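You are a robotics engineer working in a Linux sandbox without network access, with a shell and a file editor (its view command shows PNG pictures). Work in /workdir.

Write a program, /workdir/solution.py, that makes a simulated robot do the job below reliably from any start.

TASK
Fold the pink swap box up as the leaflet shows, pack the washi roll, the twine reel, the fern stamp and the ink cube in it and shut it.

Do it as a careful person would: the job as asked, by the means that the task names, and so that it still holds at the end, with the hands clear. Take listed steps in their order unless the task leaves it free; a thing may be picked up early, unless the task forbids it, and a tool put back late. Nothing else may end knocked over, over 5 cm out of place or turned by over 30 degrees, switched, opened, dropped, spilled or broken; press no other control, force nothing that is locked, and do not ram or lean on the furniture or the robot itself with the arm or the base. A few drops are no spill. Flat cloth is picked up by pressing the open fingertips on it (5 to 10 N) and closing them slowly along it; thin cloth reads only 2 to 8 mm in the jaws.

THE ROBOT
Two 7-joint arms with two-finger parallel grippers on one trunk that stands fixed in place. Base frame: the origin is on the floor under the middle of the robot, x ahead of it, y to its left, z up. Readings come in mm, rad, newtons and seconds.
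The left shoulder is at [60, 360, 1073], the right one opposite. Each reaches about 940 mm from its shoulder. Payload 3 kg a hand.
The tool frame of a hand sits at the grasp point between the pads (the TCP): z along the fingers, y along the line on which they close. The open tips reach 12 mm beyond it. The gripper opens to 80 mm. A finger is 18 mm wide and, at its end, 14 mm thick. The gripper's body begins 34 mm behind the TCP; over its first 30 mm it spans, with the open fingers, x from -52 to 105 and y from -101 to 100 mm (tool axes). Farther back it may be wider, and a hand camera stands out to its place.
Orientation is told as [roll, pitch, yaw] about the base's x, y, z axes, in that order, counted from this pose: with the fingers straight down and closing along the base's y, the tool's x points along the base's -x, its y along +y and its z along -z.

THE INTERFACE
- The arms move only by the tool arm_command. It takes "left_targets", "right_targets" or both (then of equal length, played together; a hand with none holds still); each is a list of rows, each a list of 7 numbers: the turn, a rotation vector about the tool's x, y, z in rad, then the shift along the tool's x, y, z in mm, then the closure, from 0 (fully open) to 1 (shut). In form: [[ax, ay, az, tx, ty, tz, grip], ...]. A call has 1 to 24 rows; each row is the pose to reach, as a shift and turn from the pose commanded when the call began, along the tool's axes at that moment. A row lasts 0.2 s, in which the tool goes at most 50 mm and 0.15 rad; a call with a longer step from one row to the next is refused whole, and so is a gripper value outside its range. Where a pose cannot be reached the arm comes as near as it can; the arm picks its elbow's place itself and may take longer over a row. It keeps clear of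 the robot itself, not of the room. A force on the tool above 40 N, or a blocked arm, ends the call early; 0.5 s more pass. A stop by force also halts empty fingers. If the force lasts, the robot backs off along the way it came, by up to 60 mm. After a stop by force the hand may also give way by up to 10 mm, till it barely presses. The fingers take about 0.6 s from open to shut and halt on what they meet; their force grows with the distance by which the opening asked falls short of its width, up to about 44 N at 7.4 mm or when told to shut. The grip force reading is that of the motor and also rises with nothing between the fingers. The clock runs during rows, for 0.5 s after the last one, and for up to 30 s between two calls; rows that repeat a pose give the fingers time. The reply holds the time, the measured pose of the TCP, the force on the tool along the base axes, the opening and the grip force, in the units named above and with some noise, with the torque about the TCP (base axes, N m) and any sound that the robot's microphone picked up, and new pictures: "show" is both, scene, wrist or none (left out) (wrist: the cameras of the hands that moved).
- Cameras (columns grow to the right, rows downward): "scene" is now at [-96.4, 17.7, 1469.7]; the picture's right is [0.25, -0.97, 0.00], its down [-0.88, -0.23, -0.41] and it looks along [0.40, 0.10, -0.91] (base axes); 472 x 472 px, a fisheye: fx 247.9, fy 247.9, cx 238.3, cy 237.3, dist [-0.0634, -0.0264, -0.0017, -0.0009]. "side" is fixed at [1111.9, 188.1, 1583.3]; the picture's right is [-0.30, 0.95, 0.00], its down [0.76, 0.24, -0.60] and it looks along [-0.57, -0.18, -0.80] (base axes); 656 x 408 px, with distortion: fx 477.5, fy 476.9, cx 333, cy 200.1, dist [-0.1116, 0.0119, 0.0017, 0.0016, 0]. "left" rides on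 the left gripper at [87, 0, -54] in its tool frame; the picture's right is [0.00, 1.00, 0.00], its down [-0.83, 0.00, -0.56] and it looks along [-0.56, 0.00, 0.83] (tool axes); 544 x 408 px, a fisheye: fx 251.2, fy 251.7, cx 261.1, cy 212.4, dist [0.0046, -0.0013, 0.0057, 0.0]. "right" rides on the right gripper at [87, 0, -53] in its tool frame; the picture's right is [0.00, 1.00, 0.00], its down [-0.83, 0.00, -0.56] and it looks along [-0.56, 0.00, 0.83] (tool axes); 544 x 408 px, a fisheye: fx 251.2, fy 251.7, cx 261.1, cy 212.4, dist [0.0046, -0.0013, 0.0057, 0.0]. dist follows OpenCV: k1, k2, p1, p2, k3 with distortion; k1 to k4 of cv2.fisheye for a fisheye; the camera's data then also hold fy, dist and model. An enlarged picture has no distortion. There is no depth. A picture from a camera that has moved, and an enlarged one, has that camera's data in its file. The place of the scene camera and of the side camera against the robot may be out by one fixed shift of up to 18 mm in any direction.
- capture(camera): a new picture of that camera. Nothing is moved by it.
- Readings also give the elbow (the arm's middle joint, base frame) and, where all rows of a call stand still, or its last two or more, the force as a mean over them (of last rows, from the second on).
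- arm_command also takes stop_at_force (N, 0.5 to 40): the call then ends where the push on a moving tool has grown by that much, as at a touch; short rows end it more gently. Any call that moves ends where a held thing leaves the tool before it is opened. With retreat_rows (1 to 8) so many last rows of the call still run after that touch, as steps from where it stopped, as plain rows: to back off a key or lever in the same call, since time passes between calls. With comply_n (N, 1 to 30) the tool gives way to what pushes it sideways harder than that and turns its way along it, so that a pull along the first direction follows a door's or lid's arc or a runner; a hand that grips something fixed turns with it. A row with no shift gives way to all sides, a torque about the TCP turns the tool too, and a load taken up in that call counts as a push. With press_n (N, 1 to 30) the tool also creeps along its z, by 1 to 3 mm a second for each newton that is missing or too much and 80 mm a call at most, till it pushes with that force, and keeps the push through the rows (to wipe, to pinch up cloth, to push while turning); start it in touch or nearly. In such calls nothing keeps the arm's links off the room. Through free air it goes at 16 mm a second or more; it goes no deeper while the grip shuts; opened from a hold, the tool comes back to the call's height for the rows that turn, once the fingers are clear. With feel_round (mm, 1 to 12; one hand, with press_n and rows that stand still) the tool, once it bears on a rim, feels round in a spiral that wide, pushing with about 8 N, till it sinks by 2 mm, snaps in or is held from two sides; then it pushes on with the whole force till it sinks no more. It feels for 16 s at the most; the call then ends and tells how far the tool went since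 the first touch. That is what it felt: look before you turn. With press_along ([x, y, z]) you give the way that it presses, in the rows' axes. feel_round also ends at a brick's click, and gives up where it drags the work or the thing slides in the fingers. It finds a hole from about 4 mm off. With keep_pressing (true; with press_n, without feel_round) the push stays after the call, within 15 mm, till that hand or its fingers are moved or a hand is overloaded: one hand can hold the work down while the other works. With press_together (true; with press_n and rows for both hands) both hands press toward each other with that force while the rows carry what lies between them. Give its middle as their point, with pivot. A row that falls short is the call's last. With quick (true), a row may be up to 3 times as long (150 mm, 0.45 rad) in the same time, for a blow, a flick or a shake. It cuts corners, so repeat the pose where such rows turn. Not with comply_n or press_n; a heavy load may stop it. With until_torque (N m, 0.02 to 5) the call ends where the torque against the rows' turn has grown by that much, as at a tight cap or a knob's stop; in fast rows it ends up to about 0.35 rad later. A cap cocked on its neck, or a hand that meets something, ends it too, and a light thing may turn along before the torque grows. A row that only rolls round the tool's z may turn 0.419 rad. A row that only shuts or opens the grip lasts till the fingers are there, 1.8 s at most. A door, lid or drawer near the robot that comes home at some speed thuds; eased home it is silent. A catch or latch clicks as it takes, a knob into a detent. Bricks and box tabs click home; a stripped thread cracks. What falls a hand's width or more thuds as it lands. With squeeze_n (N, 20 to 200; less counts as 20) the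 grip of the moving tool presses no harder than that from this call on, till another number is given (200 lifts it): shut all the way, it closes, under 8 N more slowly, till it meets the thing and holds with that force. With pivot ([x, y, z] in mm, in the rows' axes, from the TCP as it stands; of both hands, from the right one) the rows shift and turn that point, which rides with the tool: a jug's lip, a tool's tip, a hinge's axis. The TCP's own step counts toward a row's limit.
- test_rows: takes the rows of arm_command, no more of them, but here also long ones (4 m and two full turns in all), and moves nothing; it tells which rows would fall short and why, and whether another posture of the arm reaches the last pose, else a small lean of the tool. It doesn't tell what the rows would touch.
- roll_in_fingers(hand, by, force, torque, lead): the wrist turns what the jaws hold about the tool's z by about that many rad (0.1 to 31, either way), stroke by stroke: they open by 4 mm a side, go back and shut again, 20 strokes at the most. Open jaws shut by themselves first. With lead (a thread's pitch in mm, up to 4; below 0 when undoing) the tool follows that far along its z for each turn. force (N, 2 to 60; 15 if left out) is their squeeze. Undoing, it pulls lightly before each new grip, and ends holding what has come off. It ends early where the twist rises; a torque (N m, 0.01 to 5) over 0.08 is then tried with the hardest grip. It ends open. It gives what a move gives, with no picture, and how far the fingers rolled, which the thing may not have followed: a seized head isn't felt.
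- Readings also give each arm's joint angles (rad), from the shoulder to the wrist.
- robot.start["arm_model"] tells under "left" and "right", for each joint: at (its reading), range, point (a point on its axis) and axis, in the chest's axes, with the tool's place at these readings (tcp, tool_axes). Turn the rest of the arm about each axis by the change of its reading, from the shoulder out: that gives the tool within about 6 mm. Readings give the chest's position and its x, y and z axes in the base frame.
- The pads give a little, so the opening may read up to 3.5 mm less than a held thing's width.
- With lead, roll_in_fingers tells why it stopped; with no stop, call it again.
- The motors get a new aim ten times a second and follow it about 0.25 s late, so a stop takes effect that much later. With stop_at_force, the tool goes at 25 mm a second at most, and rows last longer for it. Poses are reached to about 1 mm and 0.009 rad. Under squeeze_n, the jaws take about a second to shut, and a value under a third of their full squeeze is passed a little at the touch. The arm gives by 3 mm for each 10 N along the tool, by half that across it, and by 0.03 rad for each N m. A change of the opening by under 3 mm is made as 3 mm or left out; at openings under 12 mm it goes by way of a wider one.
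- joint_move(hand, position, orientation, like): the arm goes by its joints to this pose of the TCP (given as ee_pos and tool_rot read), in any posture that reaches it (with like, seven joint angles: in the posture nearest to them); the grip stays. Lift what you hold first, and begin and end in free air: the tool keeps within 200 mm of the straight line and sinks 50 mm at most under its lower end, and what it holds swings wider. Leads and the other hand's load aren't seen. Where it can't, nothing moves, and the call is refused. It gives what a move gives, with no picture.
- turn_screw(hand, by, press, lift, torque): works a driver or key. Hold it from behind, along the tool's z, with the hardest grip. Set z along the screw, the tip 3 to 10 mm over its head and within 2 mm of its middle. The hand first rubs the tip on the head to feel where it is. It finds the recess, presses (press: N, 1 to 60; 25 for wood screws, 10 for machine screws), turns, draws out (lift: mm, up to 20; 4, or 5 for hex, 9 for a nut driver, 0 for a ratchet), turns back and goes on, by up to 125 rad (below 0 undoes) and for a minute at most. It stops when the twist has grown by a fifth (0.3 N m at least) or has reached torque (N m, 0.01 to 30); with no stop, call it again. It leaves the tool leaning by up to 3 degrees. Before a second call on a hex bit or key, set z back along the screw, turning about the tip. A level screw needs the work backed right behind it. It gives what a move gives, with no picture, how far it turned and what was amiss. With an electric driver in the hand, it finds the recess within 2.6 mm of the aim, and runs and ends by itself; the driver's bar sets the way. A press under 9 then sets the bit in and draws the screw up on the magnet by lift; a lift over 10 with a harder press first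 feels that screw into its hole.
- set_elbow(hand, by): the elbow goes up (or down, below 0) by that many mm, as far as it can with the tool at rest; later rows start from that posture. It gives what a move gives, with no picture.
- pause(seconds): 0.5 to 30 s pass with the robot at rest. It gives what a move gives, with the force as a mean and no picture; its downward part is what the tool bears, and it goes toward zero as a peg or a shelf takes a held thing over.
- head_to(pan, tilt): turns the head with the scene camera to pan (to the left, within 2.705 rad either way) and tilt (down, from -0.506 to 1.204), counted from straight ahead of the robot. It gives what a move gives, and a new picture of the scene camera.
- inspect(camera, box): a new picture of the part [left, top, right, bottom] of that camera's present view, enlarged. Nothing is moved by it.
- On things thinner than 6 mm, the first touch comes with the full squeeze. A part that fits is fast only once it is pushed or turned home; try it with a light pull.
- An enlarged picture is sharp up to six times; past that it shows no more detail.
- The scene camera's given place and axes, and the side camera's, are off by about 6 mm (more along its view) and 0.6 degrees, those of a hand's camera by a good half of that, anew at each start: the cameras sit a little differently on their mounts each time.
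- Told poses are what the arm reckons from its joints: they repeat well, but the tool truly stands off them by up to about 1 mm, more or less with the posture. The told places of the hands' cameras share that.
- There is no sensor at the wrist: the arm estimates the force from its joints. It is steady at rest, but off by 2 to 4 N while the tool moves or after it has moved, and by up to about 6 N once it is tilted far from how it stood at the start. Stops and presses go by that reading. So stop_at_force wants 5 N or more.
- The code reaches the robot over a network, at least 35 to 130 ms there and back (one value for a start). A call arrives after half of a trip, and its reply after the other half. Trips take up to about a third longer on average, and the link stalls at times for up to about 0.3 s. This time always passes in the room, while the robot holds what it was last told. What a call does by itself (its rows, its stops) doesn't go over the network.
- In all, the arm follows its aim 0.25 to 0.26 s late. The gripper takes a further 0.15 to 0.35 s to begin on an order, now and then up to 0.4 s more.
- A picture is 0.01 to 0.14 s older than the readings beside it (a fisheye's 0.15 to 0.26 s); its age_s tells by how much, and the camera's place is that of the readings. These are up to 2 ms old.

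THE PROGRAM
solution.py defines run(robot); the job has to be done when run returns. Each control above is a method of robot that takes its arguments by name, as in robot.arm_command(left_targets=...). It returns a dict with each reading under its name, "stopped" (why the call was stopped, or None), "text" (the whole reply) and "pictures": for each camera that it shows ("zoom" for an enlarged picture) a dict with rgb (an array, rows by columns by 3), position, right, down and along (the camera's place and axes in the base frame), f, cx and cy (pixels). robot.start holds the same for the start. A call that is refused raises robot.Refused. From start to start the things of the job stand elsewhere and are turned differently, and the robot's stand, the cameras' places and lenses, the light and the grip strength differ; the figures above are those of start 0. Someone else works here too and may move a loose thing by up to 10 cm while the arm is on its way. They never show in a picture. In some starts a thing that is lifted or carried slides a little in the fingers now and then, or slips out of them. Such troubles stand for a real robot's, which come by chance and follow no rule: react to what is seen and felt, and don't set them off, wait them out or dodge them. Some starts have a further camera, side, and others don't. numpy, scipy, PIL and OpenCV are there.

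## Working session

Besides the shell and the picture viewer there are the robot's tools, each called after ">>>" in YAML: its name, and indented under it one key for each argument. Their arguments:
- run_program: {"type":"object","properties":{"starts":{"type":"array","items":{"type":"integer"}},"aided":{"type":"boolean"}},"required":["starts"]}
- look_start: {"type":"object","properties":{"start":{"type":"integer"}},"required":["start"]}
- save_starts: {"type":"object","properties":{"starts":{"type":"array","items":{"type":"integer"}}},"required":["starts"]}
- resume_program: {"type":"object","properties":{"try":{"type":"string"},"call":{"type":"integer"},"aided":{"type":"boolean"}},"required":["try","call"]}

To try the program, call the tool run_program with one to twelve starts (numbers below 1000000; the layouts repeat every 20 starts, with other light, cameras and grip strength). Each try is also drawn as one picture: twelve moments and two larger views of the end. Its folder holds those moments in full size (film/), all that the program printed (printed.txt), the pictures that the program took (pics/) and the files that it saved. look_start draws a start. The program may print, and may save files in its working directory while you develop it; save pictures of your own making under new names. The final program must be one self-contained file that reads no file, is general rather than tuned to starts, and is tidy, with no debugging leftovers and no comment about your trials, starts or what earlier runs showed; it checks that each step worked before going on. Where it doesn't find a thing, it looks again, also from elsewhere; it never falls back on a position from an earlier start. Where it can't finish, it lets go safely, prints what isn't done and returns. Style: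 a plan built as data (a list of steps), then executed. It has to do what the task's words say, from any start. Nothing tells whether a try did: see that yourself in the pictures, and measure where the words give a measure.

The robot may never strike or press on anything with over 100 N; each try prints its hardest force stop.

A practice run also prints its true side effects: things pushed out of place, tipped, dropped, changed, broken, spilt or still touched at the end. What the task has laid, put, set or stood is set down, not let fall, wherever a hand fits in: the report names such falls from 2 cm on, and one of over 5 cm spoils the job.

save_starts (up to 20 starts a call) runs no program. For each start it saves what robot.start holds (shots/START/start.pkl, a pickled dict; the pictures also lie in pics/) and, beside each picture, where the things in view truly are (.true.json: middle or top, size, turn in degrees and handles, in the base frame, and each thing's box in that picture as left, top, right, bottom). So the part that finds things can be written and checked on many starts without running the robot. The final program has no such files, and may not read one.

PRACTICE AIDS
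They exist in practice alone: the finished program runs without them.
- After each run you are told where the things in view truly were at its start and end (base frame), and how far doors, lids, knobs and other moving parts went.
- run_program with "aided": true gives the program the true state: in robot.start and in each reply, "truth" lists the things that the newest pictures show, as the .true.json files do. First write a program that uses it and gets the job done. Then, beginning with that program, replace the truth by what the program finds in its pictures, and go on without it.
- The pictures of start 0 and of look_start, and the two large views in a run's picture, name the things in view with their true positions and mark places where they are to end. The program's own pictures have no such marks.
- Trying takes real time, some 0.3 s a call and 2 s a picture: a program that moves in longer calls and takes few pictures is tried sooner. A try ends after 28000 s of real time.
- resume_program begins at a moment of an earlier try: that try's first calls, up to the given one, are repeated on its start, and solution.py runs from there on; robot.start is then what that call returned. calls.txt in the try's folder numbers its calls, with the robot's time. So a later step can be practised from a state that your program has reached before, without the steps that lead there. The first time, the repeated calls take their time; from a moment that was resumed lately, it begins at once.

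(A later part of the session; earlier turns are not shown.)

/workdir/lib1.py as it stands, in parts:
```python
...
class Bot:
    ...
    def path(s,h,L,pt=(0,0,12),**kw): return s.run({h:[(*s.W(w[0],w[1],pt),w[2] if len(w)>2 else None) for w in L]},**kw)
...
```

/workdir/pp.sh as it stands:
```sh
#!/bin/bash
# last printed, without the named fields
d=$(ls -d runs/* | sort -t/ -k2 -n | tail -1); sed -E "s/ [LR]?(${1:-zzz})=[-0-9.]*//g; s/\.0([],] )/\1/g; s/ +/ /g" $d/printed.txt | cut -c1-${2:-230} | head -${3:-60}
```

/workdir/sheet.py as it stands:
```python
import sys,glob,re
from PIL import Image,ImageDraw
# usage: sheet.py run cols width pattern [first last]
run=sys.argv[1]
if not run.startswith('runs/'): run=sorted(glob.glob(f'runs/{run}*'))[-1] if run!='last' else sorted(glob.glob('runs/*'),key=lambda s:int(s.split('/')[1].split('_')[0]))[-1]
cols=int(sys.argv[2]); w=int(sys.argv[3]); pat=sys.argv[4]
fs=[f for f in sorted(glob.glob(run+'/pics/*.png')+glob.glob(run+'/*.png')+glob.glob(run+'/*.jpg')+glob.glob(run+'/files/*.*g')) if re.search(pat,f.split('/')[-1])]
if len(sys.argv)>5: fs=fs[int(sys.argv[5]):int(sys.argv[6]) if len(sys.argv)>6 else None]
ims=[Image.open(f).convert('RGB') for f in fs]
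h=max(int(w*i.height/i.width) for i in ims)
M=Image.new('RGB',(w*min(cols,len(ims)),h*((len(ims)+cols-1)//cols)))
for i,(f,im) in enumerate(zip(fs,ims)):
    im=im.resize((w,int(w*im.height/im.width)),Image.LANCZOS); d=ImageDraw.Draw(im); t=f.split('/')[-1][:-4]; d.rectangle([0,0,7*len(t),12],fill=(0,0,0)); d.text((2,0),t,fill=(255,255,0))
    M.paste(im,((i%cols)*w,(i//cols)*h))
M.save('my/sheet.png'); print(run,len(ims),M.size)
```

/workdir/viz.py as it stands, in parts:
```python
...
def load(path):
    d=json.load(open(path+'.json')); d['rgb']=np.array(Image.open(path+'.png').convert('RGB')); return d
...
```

```bash
cd /workdir && ./pp.sh zzz 230 70; python3 sheet.py last 3 600 'zoom'
```

```text
459.5 hold l tip[ 17. 195.4 6.4] F[-5. 1.6 21.4] w76.0 r tip[-150.2 151.6 70.9] F[-0.2 0.5 0.5] w0.0 backwall=7.7 lid=4.6 lidflap=95.0 Rlidwing=54.2 | box [539, 60, 782] -1.0 tilt 12
461.8 under l tip[ 17.3 195.4 6.4] F[-4.1 1.4 20.3] w76.0 r tip[-109.3 184.6 -23.1] F[-7.8 0.1 2.3] w0.0 backwall=7.7 Llidwing=-1.9 lid=4.5 lidflap=95.0 Rlidwing=54.2 | box [539, 60, 782] -1.0 tilt 12
463.6 fold 10 l tip[ 17.3 195.4 6.4] F[-5. -0.3 23.1] w76.0 r tip[-109.5 183.6 -5.6] F[-3.9 0.3 -5.6] w0.0 backwall=7.7 Llidwing=19.9 lid=4.5 lidflap=95.0 Rlidwing=54.2 | box [539, 60, 782] -1.0 tilt 12
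465.6 fold 60 l tip[ 17.4 195.4 6.4] F[-4.9 -0.3 23. ] w76.0 r tip[-96.4 183.8 14. ] F[-5. 0.4 -5.2] w0.0 backwall=7.7 Llidwing=58.1 lid=4.5 lidflap=95.0 Rlidwing=54.2 | box [539, 60, 782] -1.0 tilt 12
467.1 fold 90 l tip[ 17.6 195.8 6.5] F[-4. -0.2 22.6] w76.0 r tip[-83.3 184.5 17.9] F[-8. -1.3 -4. ] w0.0 backwall=7.7 Llidwing=86.5 lid=4.5 lidflap=95.0 Rlidwing=54.2 | box [539, 60, 782] -1.0 tilt 12
468.5 fold 112 l tip[ 17.7 195.8 6.5] F[-3.9 0.1 22.5] w76.0 r tip[-73.7 184.6 16.9] F[-7.6 -1.3 -1.6] w0.0 backwall=7.7 Llidwing=107.1 lid=4.5 lidflap=95.0 Rlidwing=54.2 | box [539, 60, 782] -1.0 tilt 12
468.5 held l tip[ 17.7 195.8 6.5] F[-3.9 0.1 22.5] w76.0 r tip[-73.7 184.6 16.9] F[-7.6 -1.3 -1.6] w0.0 backwall=7.7 Llidwing=107.1 lid=4.5 lidflap=95.0 Rlidwing=54.2 | box [539, 60, 782] -1.0 tilt 12
471.4 off l tip[ 17.7 195.8 6.5] F[-3.6 0.2 22.2] w76.0 r tip[-120. 183.9 24.5] F[ 1.4 -0.1 0.4] w0.0 backwall=7.7 Llidwing=56.6 lid=4.5 lidflap=95.0 Rlidwing=54.2 | box [539, 60, 782] -1.0 tilt 12
475.6 end l tip[ 15.9 195.7 116.8] F[ 0.7 -0.7 -1.6] w76.0 r tip[-149.8 0.5 130.1] F[-1.7 -0.4 0.8] w0.0 backwall=8.0 Llidwing=56.6 lid=6.2 lidflap=91.2 Rlidwing=54.2 | box [541, 65, 761] 0.0 tilt 0
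486.6 grip washi roll r tip[ 136. -288.3 13.8] F[-0.7 0.5 -1.2] w43.2 Llidwing=56.6 lid=6.2 lidflap=91.2 Rlidwing=54.2 | box [541, 65, 761] 0.0 tilt 0
491.1 over r tip[-27.6 31.9 69.4] F[-0.7 0.6 -2.3] w43.2 backwall=8.0 lidflap=91.2 | box [541, 65, 761] 0.0 tilt 0
494.0 down r tip[-28.3 33.1 12.7] F[-0.9 0.5 0.1] w43.2 backwall=8.0 lidflap=91.2 | box [541, 65, 761] 0.0 tilt 0
497.4 free r tip[-27.9 31.5 74.6] F[-0.8 0.7 -0.6] w53.3 backwall=8.0 lidflap=91.2 | box [541, 65, 761] 0.0 tilt 0
505.6 grip twine reel r tip[ 122.5 -366.3 12.7] F[-2.4 1.8 0.7] w35.6 backwall=8.0 Llidwing=56.6 lid=6.2 lidflap=91.2 Rlidwing=54.2 | box [541, 65, 761] 0.0 tilt 0
510.4 over r tip[30.8 34.4 70.1] F[-1.4 0.3 0.4] w35.6 backwall=8.0 lidflap=91.2 | box [541, 65, 761] 0.0 tilt 0
513.4 down r tip[28.9 36. 11.6] F[-1. 1.7 1.6] w35.6 backwall=8.0 lidflap=91.2 | box [541, 65, 761] 0.0 tilt 0
516.6 free r tip[30.5 35. 75. ] F[-0.9 -0.6 0. ] w43.6 backwall=8.0 lidflap=91.2 | box [541, 65, 761] 0.0 tilt 0
{'name': 'fern stamp', 'centre': [601, -209, 775.0], 'size': [48, 34, 22.0], 'yaw': -96, 'tilt': 0, 'foot_top_z': [764, 786.0]}
524.0 grip fern stamp r tip[ 58.4 -274.4 12.5] F[-0.4 -0.6 0.6] w33.5 Llidwing=56.6 lid=6.2 lidflap=91.2 Rlidwing=54.2 | box [541, 65, 761] 0.0 tilt 0
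528.6 over r tip[ 29.8 -29.5 69.3] F[-2.1 -1.6 -0.9] w33.1 backwall=8.0 lidflap=91.2 | box [541, 65, 761] 0.0 tilt 0
531.5 down r tip[ 28.3 -28.5 13.7] F[-3.4 1.1 1. ] w33.1 backwall=8.0 lidflap=91.2 | box [541, 65, 761] 0.0 tilt 0
534.6 free r tip[ 28.5 -29.1 75.3] F[-2.8 0.8 0.5] w42.5 backwall=8.0 lidflap=91.2 | box [541, 63, 761] 0.0 tilt 0
542.2 grip ink cube r tip[ 44.1 -352.7 12.1] F[-1.5 0.9 2.3] w33.5 Llidwing=56.6 lid=6.4 lidflap=91.2 Rlidwing=54.2 | box [541, 63, 761] 0.0 tilt 0
546.5 over r tip[-30.4 -30.2 69.3] F[ 1.1 1.7 -1.1] w33.5 backwall=8.0 lidflap=91.2 | box [541, 63, 761] 0.0 tilt 0
549.6 down r tip[-29.8 -29.9 10.7] F[-2.8 1.1 2. ] w33.5 backwall=8.0 lidflap=91.2 | box [541, 63, 761] 0.0 tilt 0
552.7 free r tip[-30.2 -30.6 75.1] F[-2. -0.8 -0.4] w41.8 backwall=8.3 lidflap=91.2 | box [540, 60, 761] 0.0 tilt 0
[('washi roll', array([-28. , 29.2, 13. ])), ('twine reel', array([29., 33., 18.])), ('fern stamp', array([ 27.8, -33. , 14. ])), ('ink cube', array([-29.2, -33.8, 13. ]))]
564.5 shifted r tip[ 0.3 -76.4 24.3] F[-2.1 -1.2 -0.8] w9.7 lid=7.0 lidflap=91.2 | box [590, 59, 762] 0.0 tilt 0
576.0 hold l tip[ 2.5 335.7 111.2] F[ 1.6 0.3 -1.4] w78.8 r tip[ 0. -69.7 50.4] F[-3.2 -1.9 14.8] w54.7 lid=7.0 lidflap=91.2 | box [590, 59, 761] 0.0 tilt 0
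578.8 under l tip[ 59.1 266.9 7.2] F[ 1. 0.7 -1.8] w78.8 r tip[ -0. -69.7 50.4] F[-2.3 -2.2 14.8] w54.7 Llidwing=56.5 lid=8.1 lidflap=102.9 Rlidwing=54.2 | box [590, 59, 761] 0.0 tilt 0
581.5 shut (30, 0, 134) l tip[ 58.4 239.6 83.1] F[ 1.3 0.7 -2.1] w78.8 r tip[ 0.1 -69.7 50.4] F[-2.9 -2.7 15.3] w54.7 Llidwing=56.5 lid=11.6 lidflap=96.6 Rlidwing=54.2 | box [590, 59, 761] 0.0 tilt 0
586.1 shut (90, 0, 130) l tip[ 58.2 86.1 170.2] F[ 1.3 0.7 -1.4] w78.8 r tip[ 0.2 -69.8 50.4] F[-2.6 -2.5 15.1] w54.7 Llidwing=56.5 lid=25.1 lidflap=96.6 Rlidwing=54.2 | box [590, 59, 762] 0.0 tilt 0
588.7 shut (90, 38, 136) l tip[ 58.3 1.9 148.6] F[ 0. 1.2 -1. ] w78.8 r tip[ 0.2 -69.9 50.3] F[-2.9 -2.8 15.3] w54.7 Llidwing=56.5 lid=37.3 lidflap=96.6 Rlidwing=54.2 | box [590, 59, 762] 0.0 tilt 0
591.8 cup l tip[ 54.4 -16. 141. ] F[ 1.2 0.2 -0.3] w78.8 r tip[ 0.3 -69.8 50.4] F[-2.6 -2.5 15. ] w54.7 Llidwing=56.5 lid=40.5 lidflap=96.6 Rlidwing=54.2 | box [590, 59, 761] 0.0 tilt 0
599.2 let go l tip[ 54.9 -16.4 140.9] F[ 1.4 -1. -0.4] w79.2 r tip[-105.7 -2.2 123.3] F[-1.6 0. 0.8] w0.0 Llidwing=56.5 lid=40.6 lidflap=96.6 Rlidwing=54.2 | box [590, 59, 761] 0.0 tilt 0
601.3 squeeze 68 l tip[ 49.3 -15.8 143. ] F[ 2.7 -0.8 -0.5] w68.0 r tip[-94.5 -2.2 122.7] F[-4.1 -1.6 0.7] w0.0 Llidwing=61.3 lid=40.8 lidflap=96.6 Rlidwing=59.2 | box [587, 61, 762] 0.0 tilt 0
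603.4 squeeze 52 l tip[ 44.5 -15.7 147.1] F[ 8.6 -0.3 -0.9] w52.9 r tip[-82.7 -2.6 122.8] F[-9.6 -0.8 0.5] w0.0 Llidwing=100.9 lid=39.9 lidflap=96.5 Rlidwing=83.6 | box [588, 57, 762] -4.0 tilt 0
605.3 in 43 l tip[ 44.7 -26.5 137. ] F[ 7.9 0.3 -1.5] w52.6 r tip[-82.3 -12.7 113.1] F[-8. 0.2 1.5] w0.0 Llidwing=102.8 lid=45.6 lidflap=96.5 Rlidwing=83.4 | box [588, 55, 761] -4.0 tilt 0
607.0 in 37 l tip[ 44.6 -36.1 125.1] F[ 6.8 -0.3 0.6] w52.6 r tip[-82.4 -22.6 100.6] F[-5. -0.6 -0.2] w0.0 Llidwing=102.4 lid=52.4 lidflap=96.5 Rlidwing=86.3 | box [589, 54, 761] -3.0 tilt 0
609.2 in 28 l tip[ 44.8 -48.4 106.8] F[7.6 0.8 1.8] w52.6 r tip[-82.1 -34.7 81.4] F[-5.1 0.2 -0.4] w0.0 Llidwing=101.4 lid=61.9 lidflap=96.5 Rlidwing=86.5 | box [589, 51, 761] -3.0 tilt 0
611.2 release l tip[ 51.4 -49.2 100.6] F[ 0.9 -0.3 -1.6] w72.4 r tip[-105.5 -35.2 81.9] F[-0.4 -0.9 -0.8] w0.0 Llidwing=86.5 lid=61.8 lidflap=96.5 Rlidwing=86.5 | box [591, 50, 761] -2.0 tilt 0
616.8 free l tip[ -6.4 138.4 190.6] F[ 1. -0.8 -0.8] w78.5 r tip[-128.5 -124.8 129.6] F[-1.7 -1.4 -0.6] w0.0 backwall=90.6 Llidwing=86.5 lid=61.8 lidflap=96.5 | box [591, 50, 761] -2.0 tilt 0
posture right [1.6, 0.11, -0.9, 2.63, 0.3, 0.14, -0.34] [0.97, 0.07, -0.34, 2.64, -0.04, 0.12, -0.09] 618.9
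625.3 cup l tip[-0.1 50.6 58.3] F[ 0.7 0.2 -1.9] w78.5 r tip[ -0.5 -137. 74.4] F[-0.4 -0.9 1.4] w0.0 backwall=90.6 Llidwing=86.5 lid=61.8 lidflap=96.5 Rlidwing=86.5 | box [591, 50, 761] -2.0 tilt 0
626.5 68 l tip[ 0.8 47. 54.2] F[1. 0.5 1.2] w78.5 r tip[ -0.6 -137.2 74.4] F[-0.6 -0.7 1.6] w0.0 backwall=90.6 Llidwing=86.6 lid=65.5 lidflap=96.5 Rlidwing=86.6 | box [591, 46, 761] -2.0 tilt 0
630.4 tuck in l tip[ 0.5 47.1 53.7] F[ 0.5 0.4 -1.3] w78.5 r tip[ -0. -68.5 76.4] F[-0.7 -2.7 -0.8] w0.0 backwall=90.5 lid=66.1 lidflap=113.2 Rlidwing=86.6 | box [591, 46, 761] -2.0 tilt 0
632.3 in 76 l tip[ 0.6 45.1 50.1] F[1.4 1.9 2.2] w78.5 r tip[ 0.3 -71.8 63. ] F[-1.9 -1.9 1.9] w0.0 backwall=90.6 lid=72.8 lidflap=115.9 Rlidwing=86.8 | box [591, 46, 761] -2.0 tilt 0
633.7 in 80 l tip[ 0.8 44.5 47.7] F[1.3 2.8 2.7] w78.5 r tip[ 0.3 -73.3 56.6] F[-1.3 -2.6 1.5] w0.0 backwall=90.6 lid=76.9 lidflap=120.7 Rlidwing=86.9 | box [591, 46, 761] -2.0 tilt 0
635.8 guide off l tip[ 0.5 43.3 46.4] F[1.3 0.4 0.8] w78.5 r tip[ -0.5 -176.6 114.2] F[-0.8 -0.4 -2.2] w0.0 backwall=90.6 Llidwing=86.9 lid=78.1 lidflap=96.4 Rlidwing=86.9 | box [591, 45, 761] -2.0 tilt 0
637.0 down 85 l tip[ 0.5 42.8 44. ] F[ 2. -0.6 2.1] w78.5 backwall=90.6 Llidwing=87.0 lid=82.8 lidflap=96.4 Rlidwing=87.0 | box [591, 43, 761] -2.0 tilt 0
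638.2 down 88 l tip[ 0.3 42. 41.3] F[ 1. -0.1 0.2] w78.5 backwall=90.6 Llidwing=87.2 lid=87.0 lidflap=96.4 Rlidwing=87.1 | box [591, 43, 761] -2.0 tilt 0
639.5 down 90 l tip[ 0.5 41.7 40.4] F[ 0.7 -0.7 1.6] w78.5 backwall=90.6 Llidwing=87.2 lid=88.7 lidflap=96.4 Rlidwing=87.2 | box [591, 43, 761] -2.0 tilt 0
640.7 down 92 l tip[ 0.5 41.8 40.2] F[-0.5 0.3 4.1] w78.5 backwall=90.6 Llidwing=87.3 lid=89.6 lidflap=96.3 Rlidwing=87.3 | box [591, 43, 761] -2.0 tilt 0
642.0 down 94 l tip[ 1.3 40.9 39.9] F[-0.9 1. 4.9] w78.5 backwall=90.6 Llidwing=87.4 lid=91.0 lidflap=96.3 Rlidwing=87.3 | box [591, 42, 761] -2.0 tilt 0
646.8 up l tip[ -4.7 190.5 137.8] F[ 0.8 -1. -0.5] w78.5 backwall=90.6 lid=91.1 lidflap=96.3 | box [591, 43, 761] -2.0 tilt 0
646.8 later l tip[ -4.7 190.5 137.8] F[ 0.8 -1. -0.5] w78.5 backwall=90.6 lid=91.1 lidflap=96.3 | box [591, 43, 761] -2.0 tilt 0
runs/050_start0 11 (1800, 1504)
```

View /workdir/my/sheet.png

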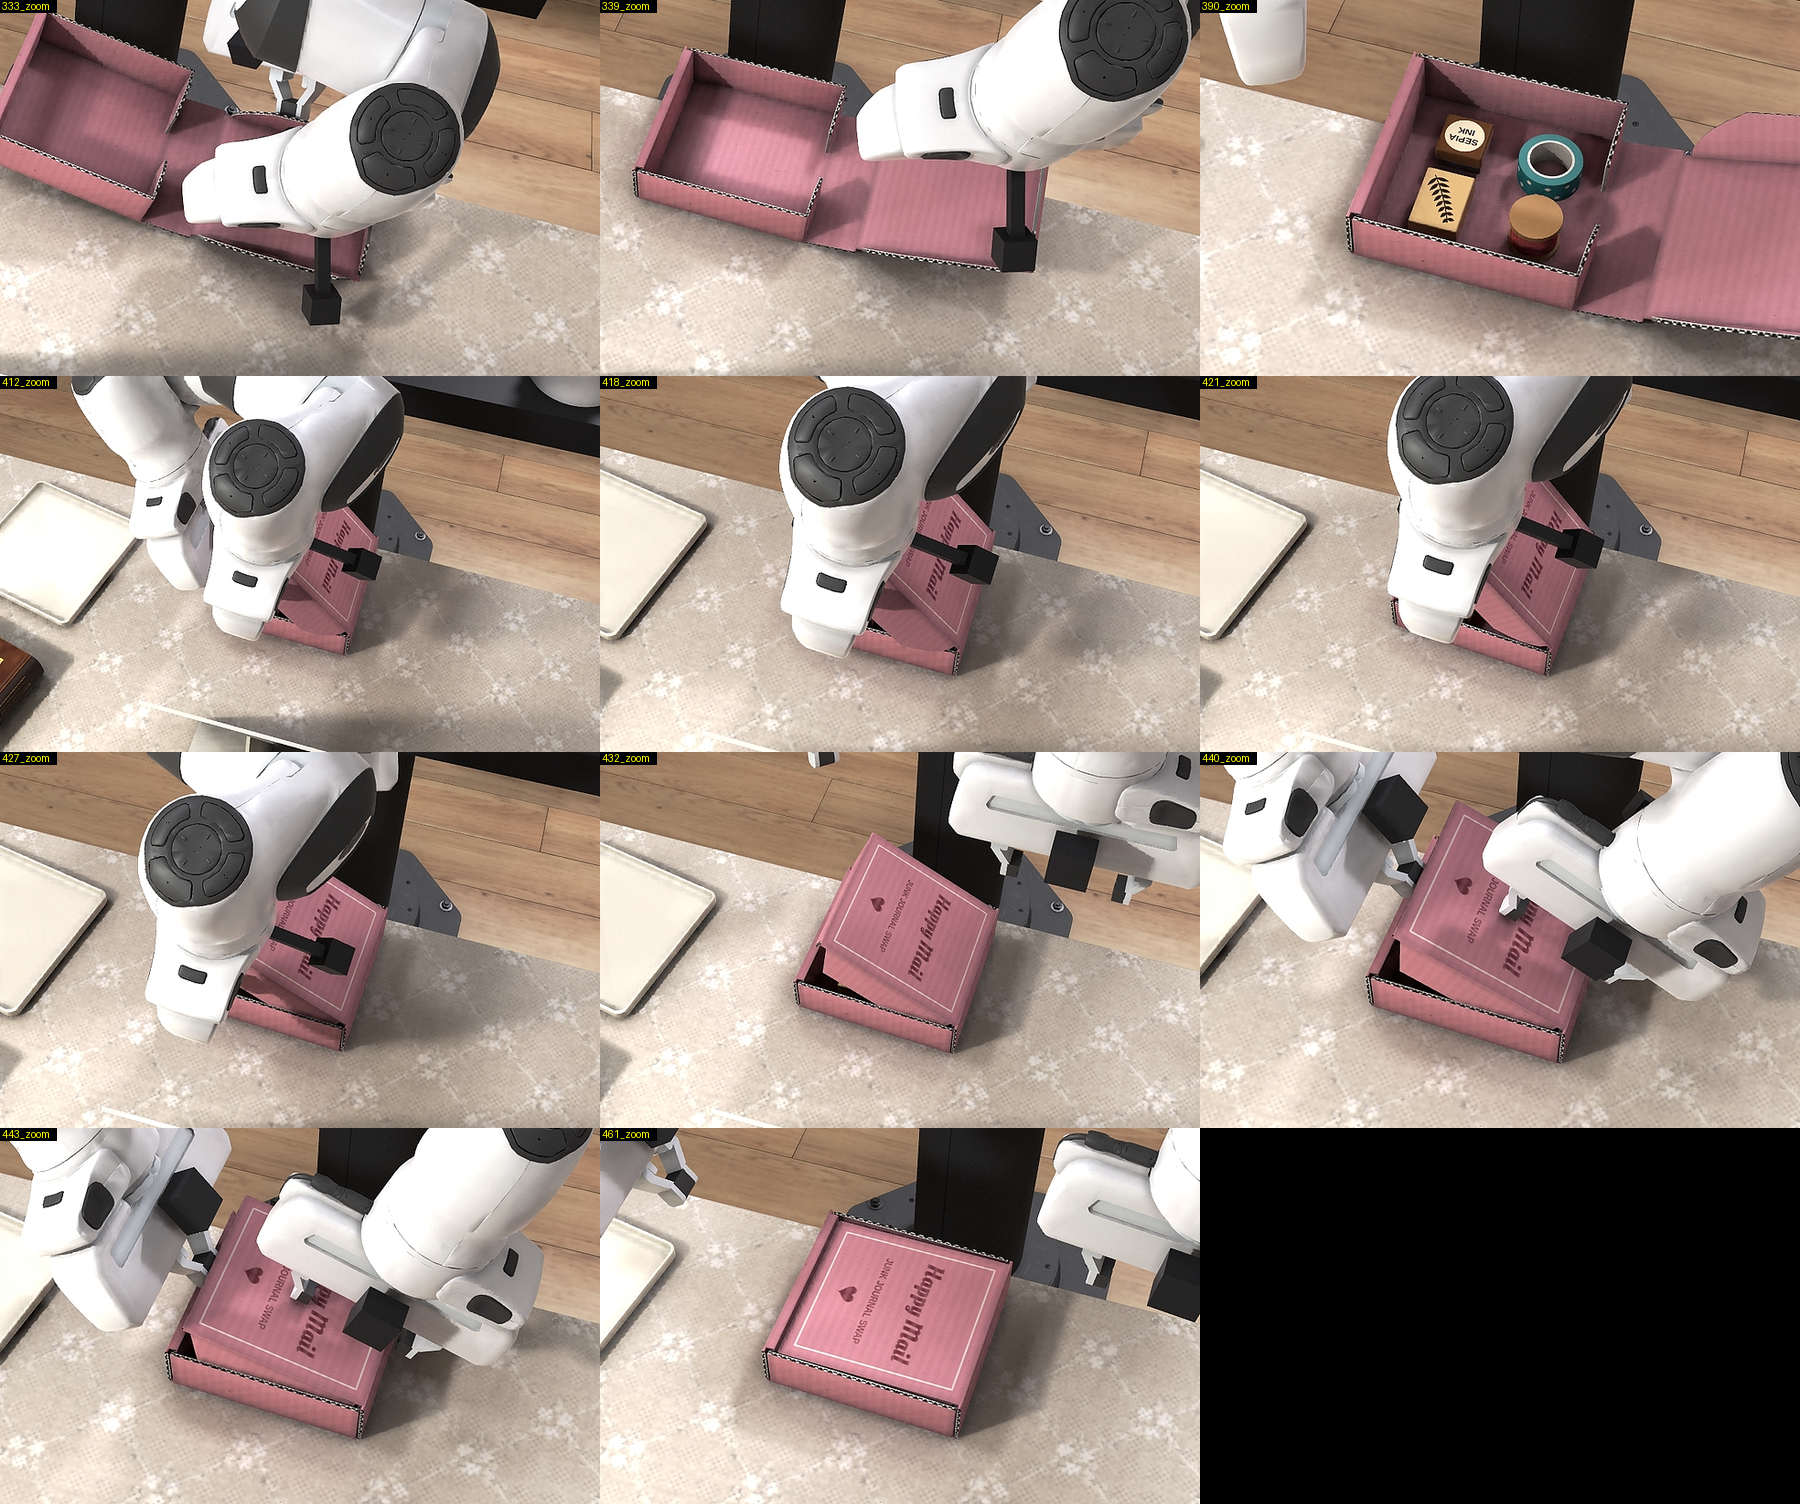

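```bash
cd /workdir && cat lay.py | head -30 && python3 lay.py | cut -c1-200; ls shots/0 shots/0/pics; python3 -c "
import pickle
s=pickle.load(open('shots/0/start.pkl','rb'))
print(s.keys()); print({k:(v if k!='rgb' else v.shape) for k,v in s['pictures']['left'].items()})"
```

```text
import glob,json,numpy as np
def truth(k):
    T={}
    for f in sorted(glob.glob(f'/workdir/shots/{k}/**/*.true.json',recursive=True)):
        d=json.load(open(f))
        for x in (d['things'] if isinstance(d,dict) else d): T[x['name']]=x
    return T
if __name__=='__main__':
  for k in range(20):
    T=truth(k); b=T['pink swap box']; l=T.get('box leaflet',dict(centre=[0,0],yaw=0)); its=[T[n]['centre'] for n in('washi roll','twine reel','fern stamp','ink cube') if n in T]
    c=np.mean(its,0); y=T['washi roll']['yaw']*np.pi/180; e=85*(abs(np.cos(y))+abs(np.sin(y)))
    print(k,'edge~',round(l['centre'][0]-357),'box',b['centre'][:2],b['yaw'],'leaf',l['centre'][:2],l['yaw'],'tray',c[:2].round(),len(its),'ymax',round(c[1]+e),'xmin',round(c[0]-e),'yaw',T['washi roll']['yaw'])
0 edge~ 498 box [646.0, 144.0] -1.0 leaf [855.0, 217.0] -89.0 tray [ 633. -255.] 4 ymax -157 xmin 535 yaw -100.0
1 edge~ 408 box [557.0, 241.0] 14.0 leaf [765.0, 300.0] -90.0 tray [ 543. -126.] 4 ymax -37 xmin 454 yaw -177.0
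2 edge~ -357 box [637.0, 154.0] -6.0 leaf [0, 0] 0 tray [ 627. -107.] 4 ymax -18 xmin 538 yaw -3.0
3 edge~ 558 box [725.0, 219.0] -1.0 leaf [915.0, 300.0] -90.0 tray [ 698. -125.] 4 ymax -34 xmin 607 yaw 4.0
4 edge~ 458 box [580.0, 232.0] 25.0 leaf [815.0, 300.0] -90.0 tray [562. -99.] 4 ymax -2 xmin 465 yaw -81.0
5 edge~ -357 box [502.0, 80.0] -1.0 leaf [0, 0] 0 tray [ 474. -252.] 4 ymax -136 xmin 357 yaw 30.0
6 edge~ 358 box [524.0, 226.0] -1.0 leaf [715.0, 350.0] -90.0 tray [ 482. -132.] 4 ymax -23 xmin 373 yaw -20.0
7 edge~ 400 box [541.0, 128.0] 6.0 leaf [757.0, 256.0] -91.0 tray [ 536. -151.] 4 ymax -47 xmin 432 yaw -105.0
8 edge~ 508 box [650.0, 86.0] -2.0 leaf [865.0, 250.0] -90.0 tray [ 628. -214.] 4 ymax -110 xmin 524 yaw -105.0
9 edge~ 408 box [530.0, 87.0] 18.0 leaf [765.0, 250.0] -90.0 tray [ 490. -190.] 4 ymax -99 xmin 400 yaw -176.0
10 edge~ -357 box [712.0, 87.0] 12.0 leaf [0, 0] 0 tray [ 699. -252.] 4 ymax -160 xmin 607 yaw -5.0
11 edge~ 398 box [555.0, 222.0] -7.0 leaf [755.0, 238.0] -90.0 tray [ 516. -160.] 4 ymax -50 xmin 406 yaw -112.0
12 edge~ 448 box [612.0, 49.0] -1.0 leaf [805.0, 209.0] -89.0 tray [ 600. -267.] 4 ymax -175 xmin 508 yaw -5.0
13 edge~ 358 box [495.0, 162.0] 5.0 leaf [715.0, 250.0] -90.0 tray [ 479. -138.] 4 ymax -49 xmin 390 yaw -93.0
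14 edge~ -357 box [599.0, 263.0] -5.0 leaf [0, 0] 0 tray [590. -46.] 4 ymax 41 xmin 502 yaw -92.0
15 edge~ -357 box [629.0, 235.0] 2.0 leaf [0, 0] 0 tray [638. -40.] 4 ymax 48 xmin 551 yaw -92.0
16 edge~ 448 box [589.0, 172.0] 13.0 leaf [805.0, 252.0] -89.0 tray [ 583. -138.] 4 ymax -49 xmin 494 yaw -87.0
17 edge~ 458 box [586.0, 40.0] 13.0 leaf [815.0, 150.0] -90.0 tray [ 552. -279.] 4 ymax -186 xmin 459 yaw -96.0
18 edge~ 508 box [632.0, 141.0] 10.0 leaf [865.0, 250.0] -90.0 tray [ 625. -143.] 4 ymax -58 xmin 540 yaw -90.0
19 edge~ -357 box [630.0, 188.0] 8.0 leaf [0, 0] 0 tray [ 635. -140.] 4 ymax -55 xmin 550 yaw -90.0
shots/0:
pics
start.pkl

shots/0/pics:
000_left.json
000_left.png
000_left.true.json
000_right.json
000_right.png
000_right.true.json
000_scene.json
000_scene.png
000_scene.true.json
000_side.json
000_side.png
000_side.true.json
dict_keys(['stopped', 'text', 't', 'left_ee_pos', 'left_tool_rot', 'left_contact_force', 'left_wrist_torque', 'left_width', 'left_grasp_force', 'left_joint angles', 'left_elbow', 'right_ee_pos', 'right_tool_rot', 'right_contact_force', 'right_wrist_torque', 'right_width', 'right_grasp_force', 'right_joint angles', 'right_elbow', 'chest position', 'chest axes', 'head pan, tilt', 'pictures', 'arm_model'])
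{'position': array([ 562.2,  190.1, 1063.6]), 'right': array([ 2.4e-03,  1.0e+00, -8.0e-04]), 'down': array([ 0.8268, -0.0014,  0.5626]), 'along': array([ 0.5626, -0.002 , -0.8268]), 'f': 251.2, 'cx': 261.1, 'cy': 212.4, 'fy': 251.7, 'dist': array([ 0.0046, -0.0013,  0.0057,  0.    ]), 'model': 'fisheye', 'age_s': 0.228, 'rgb': (408, 544, 3)}
```

```bash
cd /workdir && python3 - <<'E'
from PIL import Image,ImageDraw
import os,pickle
ks=[k for k in range(20) if os.path.exists(f'shots/{k}/pics/000_side.png')]; print(ks)
sel=[k for k in (1,3,4,5,6,13,14,15,17,10,9,12) if k in ks][:9]
M=Image.new('RGB',(656*3,408*3))
for i,k in enumerate(sel):
    im=Image.fromarray(pickle.load(open(f'shots/{k}/start.pkl','rb'))['pictures']['side']['rgb']); ImageDraw.Draw(im).text((3,3),str(k),fill=(255,0,0)); M.paste(im,(656*(i%3),408*(i//3)))
M.save('my/sheet.png')
E
```

```text
[0, 1, 2, 3, 4, 5, 6, 7, 8, 9, 10, 11, 12, 13, 14, 15, 16, 17, 18, 19]
```

View /workdir/my/sheet.png

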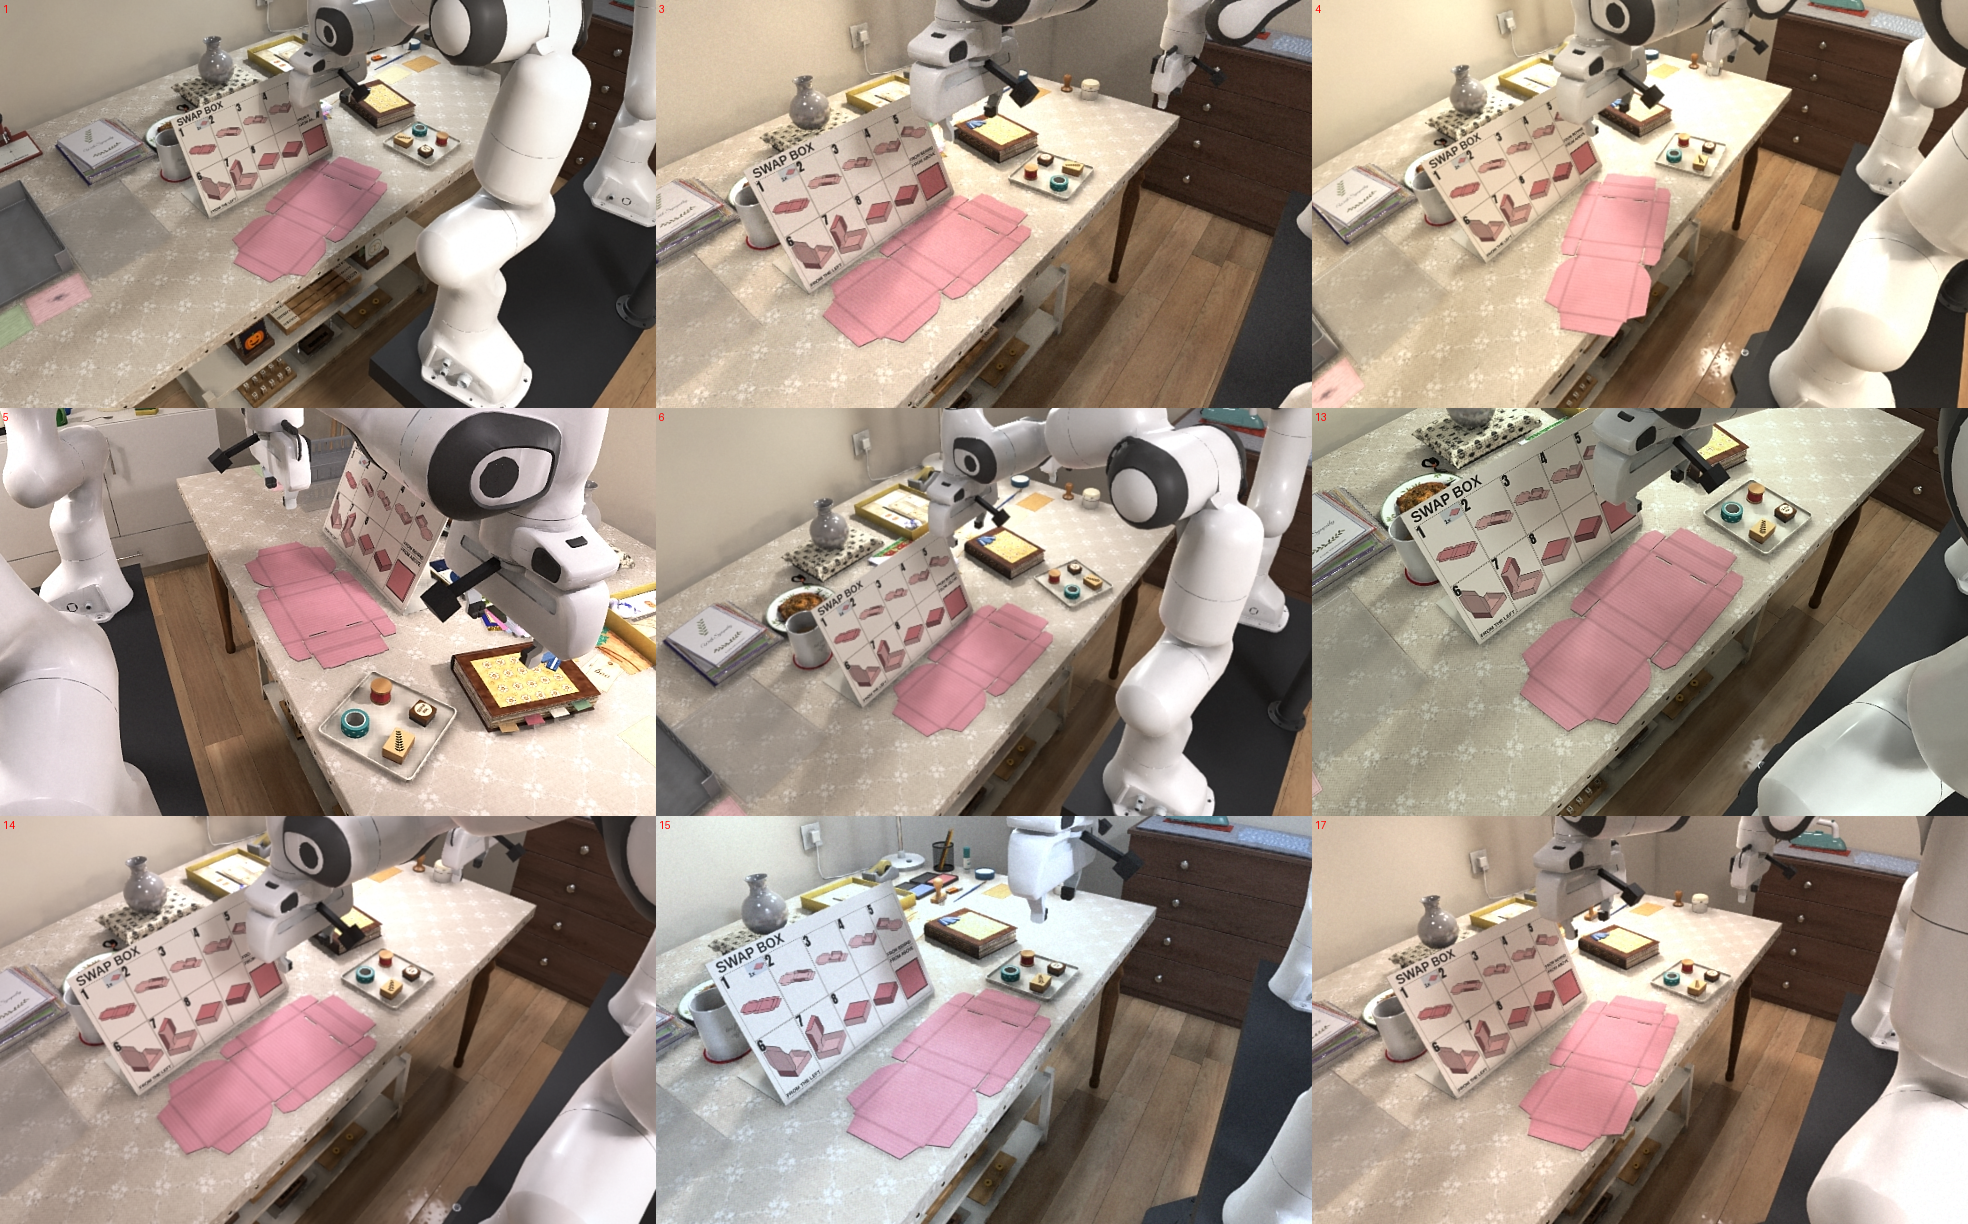

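```bash
cd /workdir && ls runs/028_start0 runs/032_start0; for r in 028 029 032; do echo == $r; sed -n '/^def body/,/^def run/p' runs/${r}_start0/solution.py 2>/dev/null | cut -c1-260; done
```

```text
runs/028_start0:
calls.txt
film
film.png
log.json
pics
printed.txt
solution.py

runs/032_start0:
calls.txt
film
film.png
log.json
pics
printed.txt
solution.py
== 028
def body(b):
    place(b,Y=140); right_side(b); left_side(b); front_ears(b); back_ears(b); b.go('right',(0,-170,120),down(90)); b.say('ears')
def run(robot):
== 029
def body(b):
    seen(b); sides_up(b); front_wall(b); roll1(b); roll2(b)
def run(robot):
== 032
def body(b):
    seen(b); h='right'; X=0; b.say('start'); b.grip[h]=1-8/80
    for z in (21,19,17,15,13,11):
        p,R=b.W((X,-75.9,z),down(180))
        b.run({h:[(p,R)]},step=2,hold=2); b.say(f'down {z} gf{b.last["right_grasp_force"]}',h)
    look(b)
    b.grip_to(h,40,hold=2); b.up(h,55); b.say('off',h); b.go(h,(-30,-200,100),down(150)); b.up('left',70); look(b); b.say('end')
def run(robot):
```

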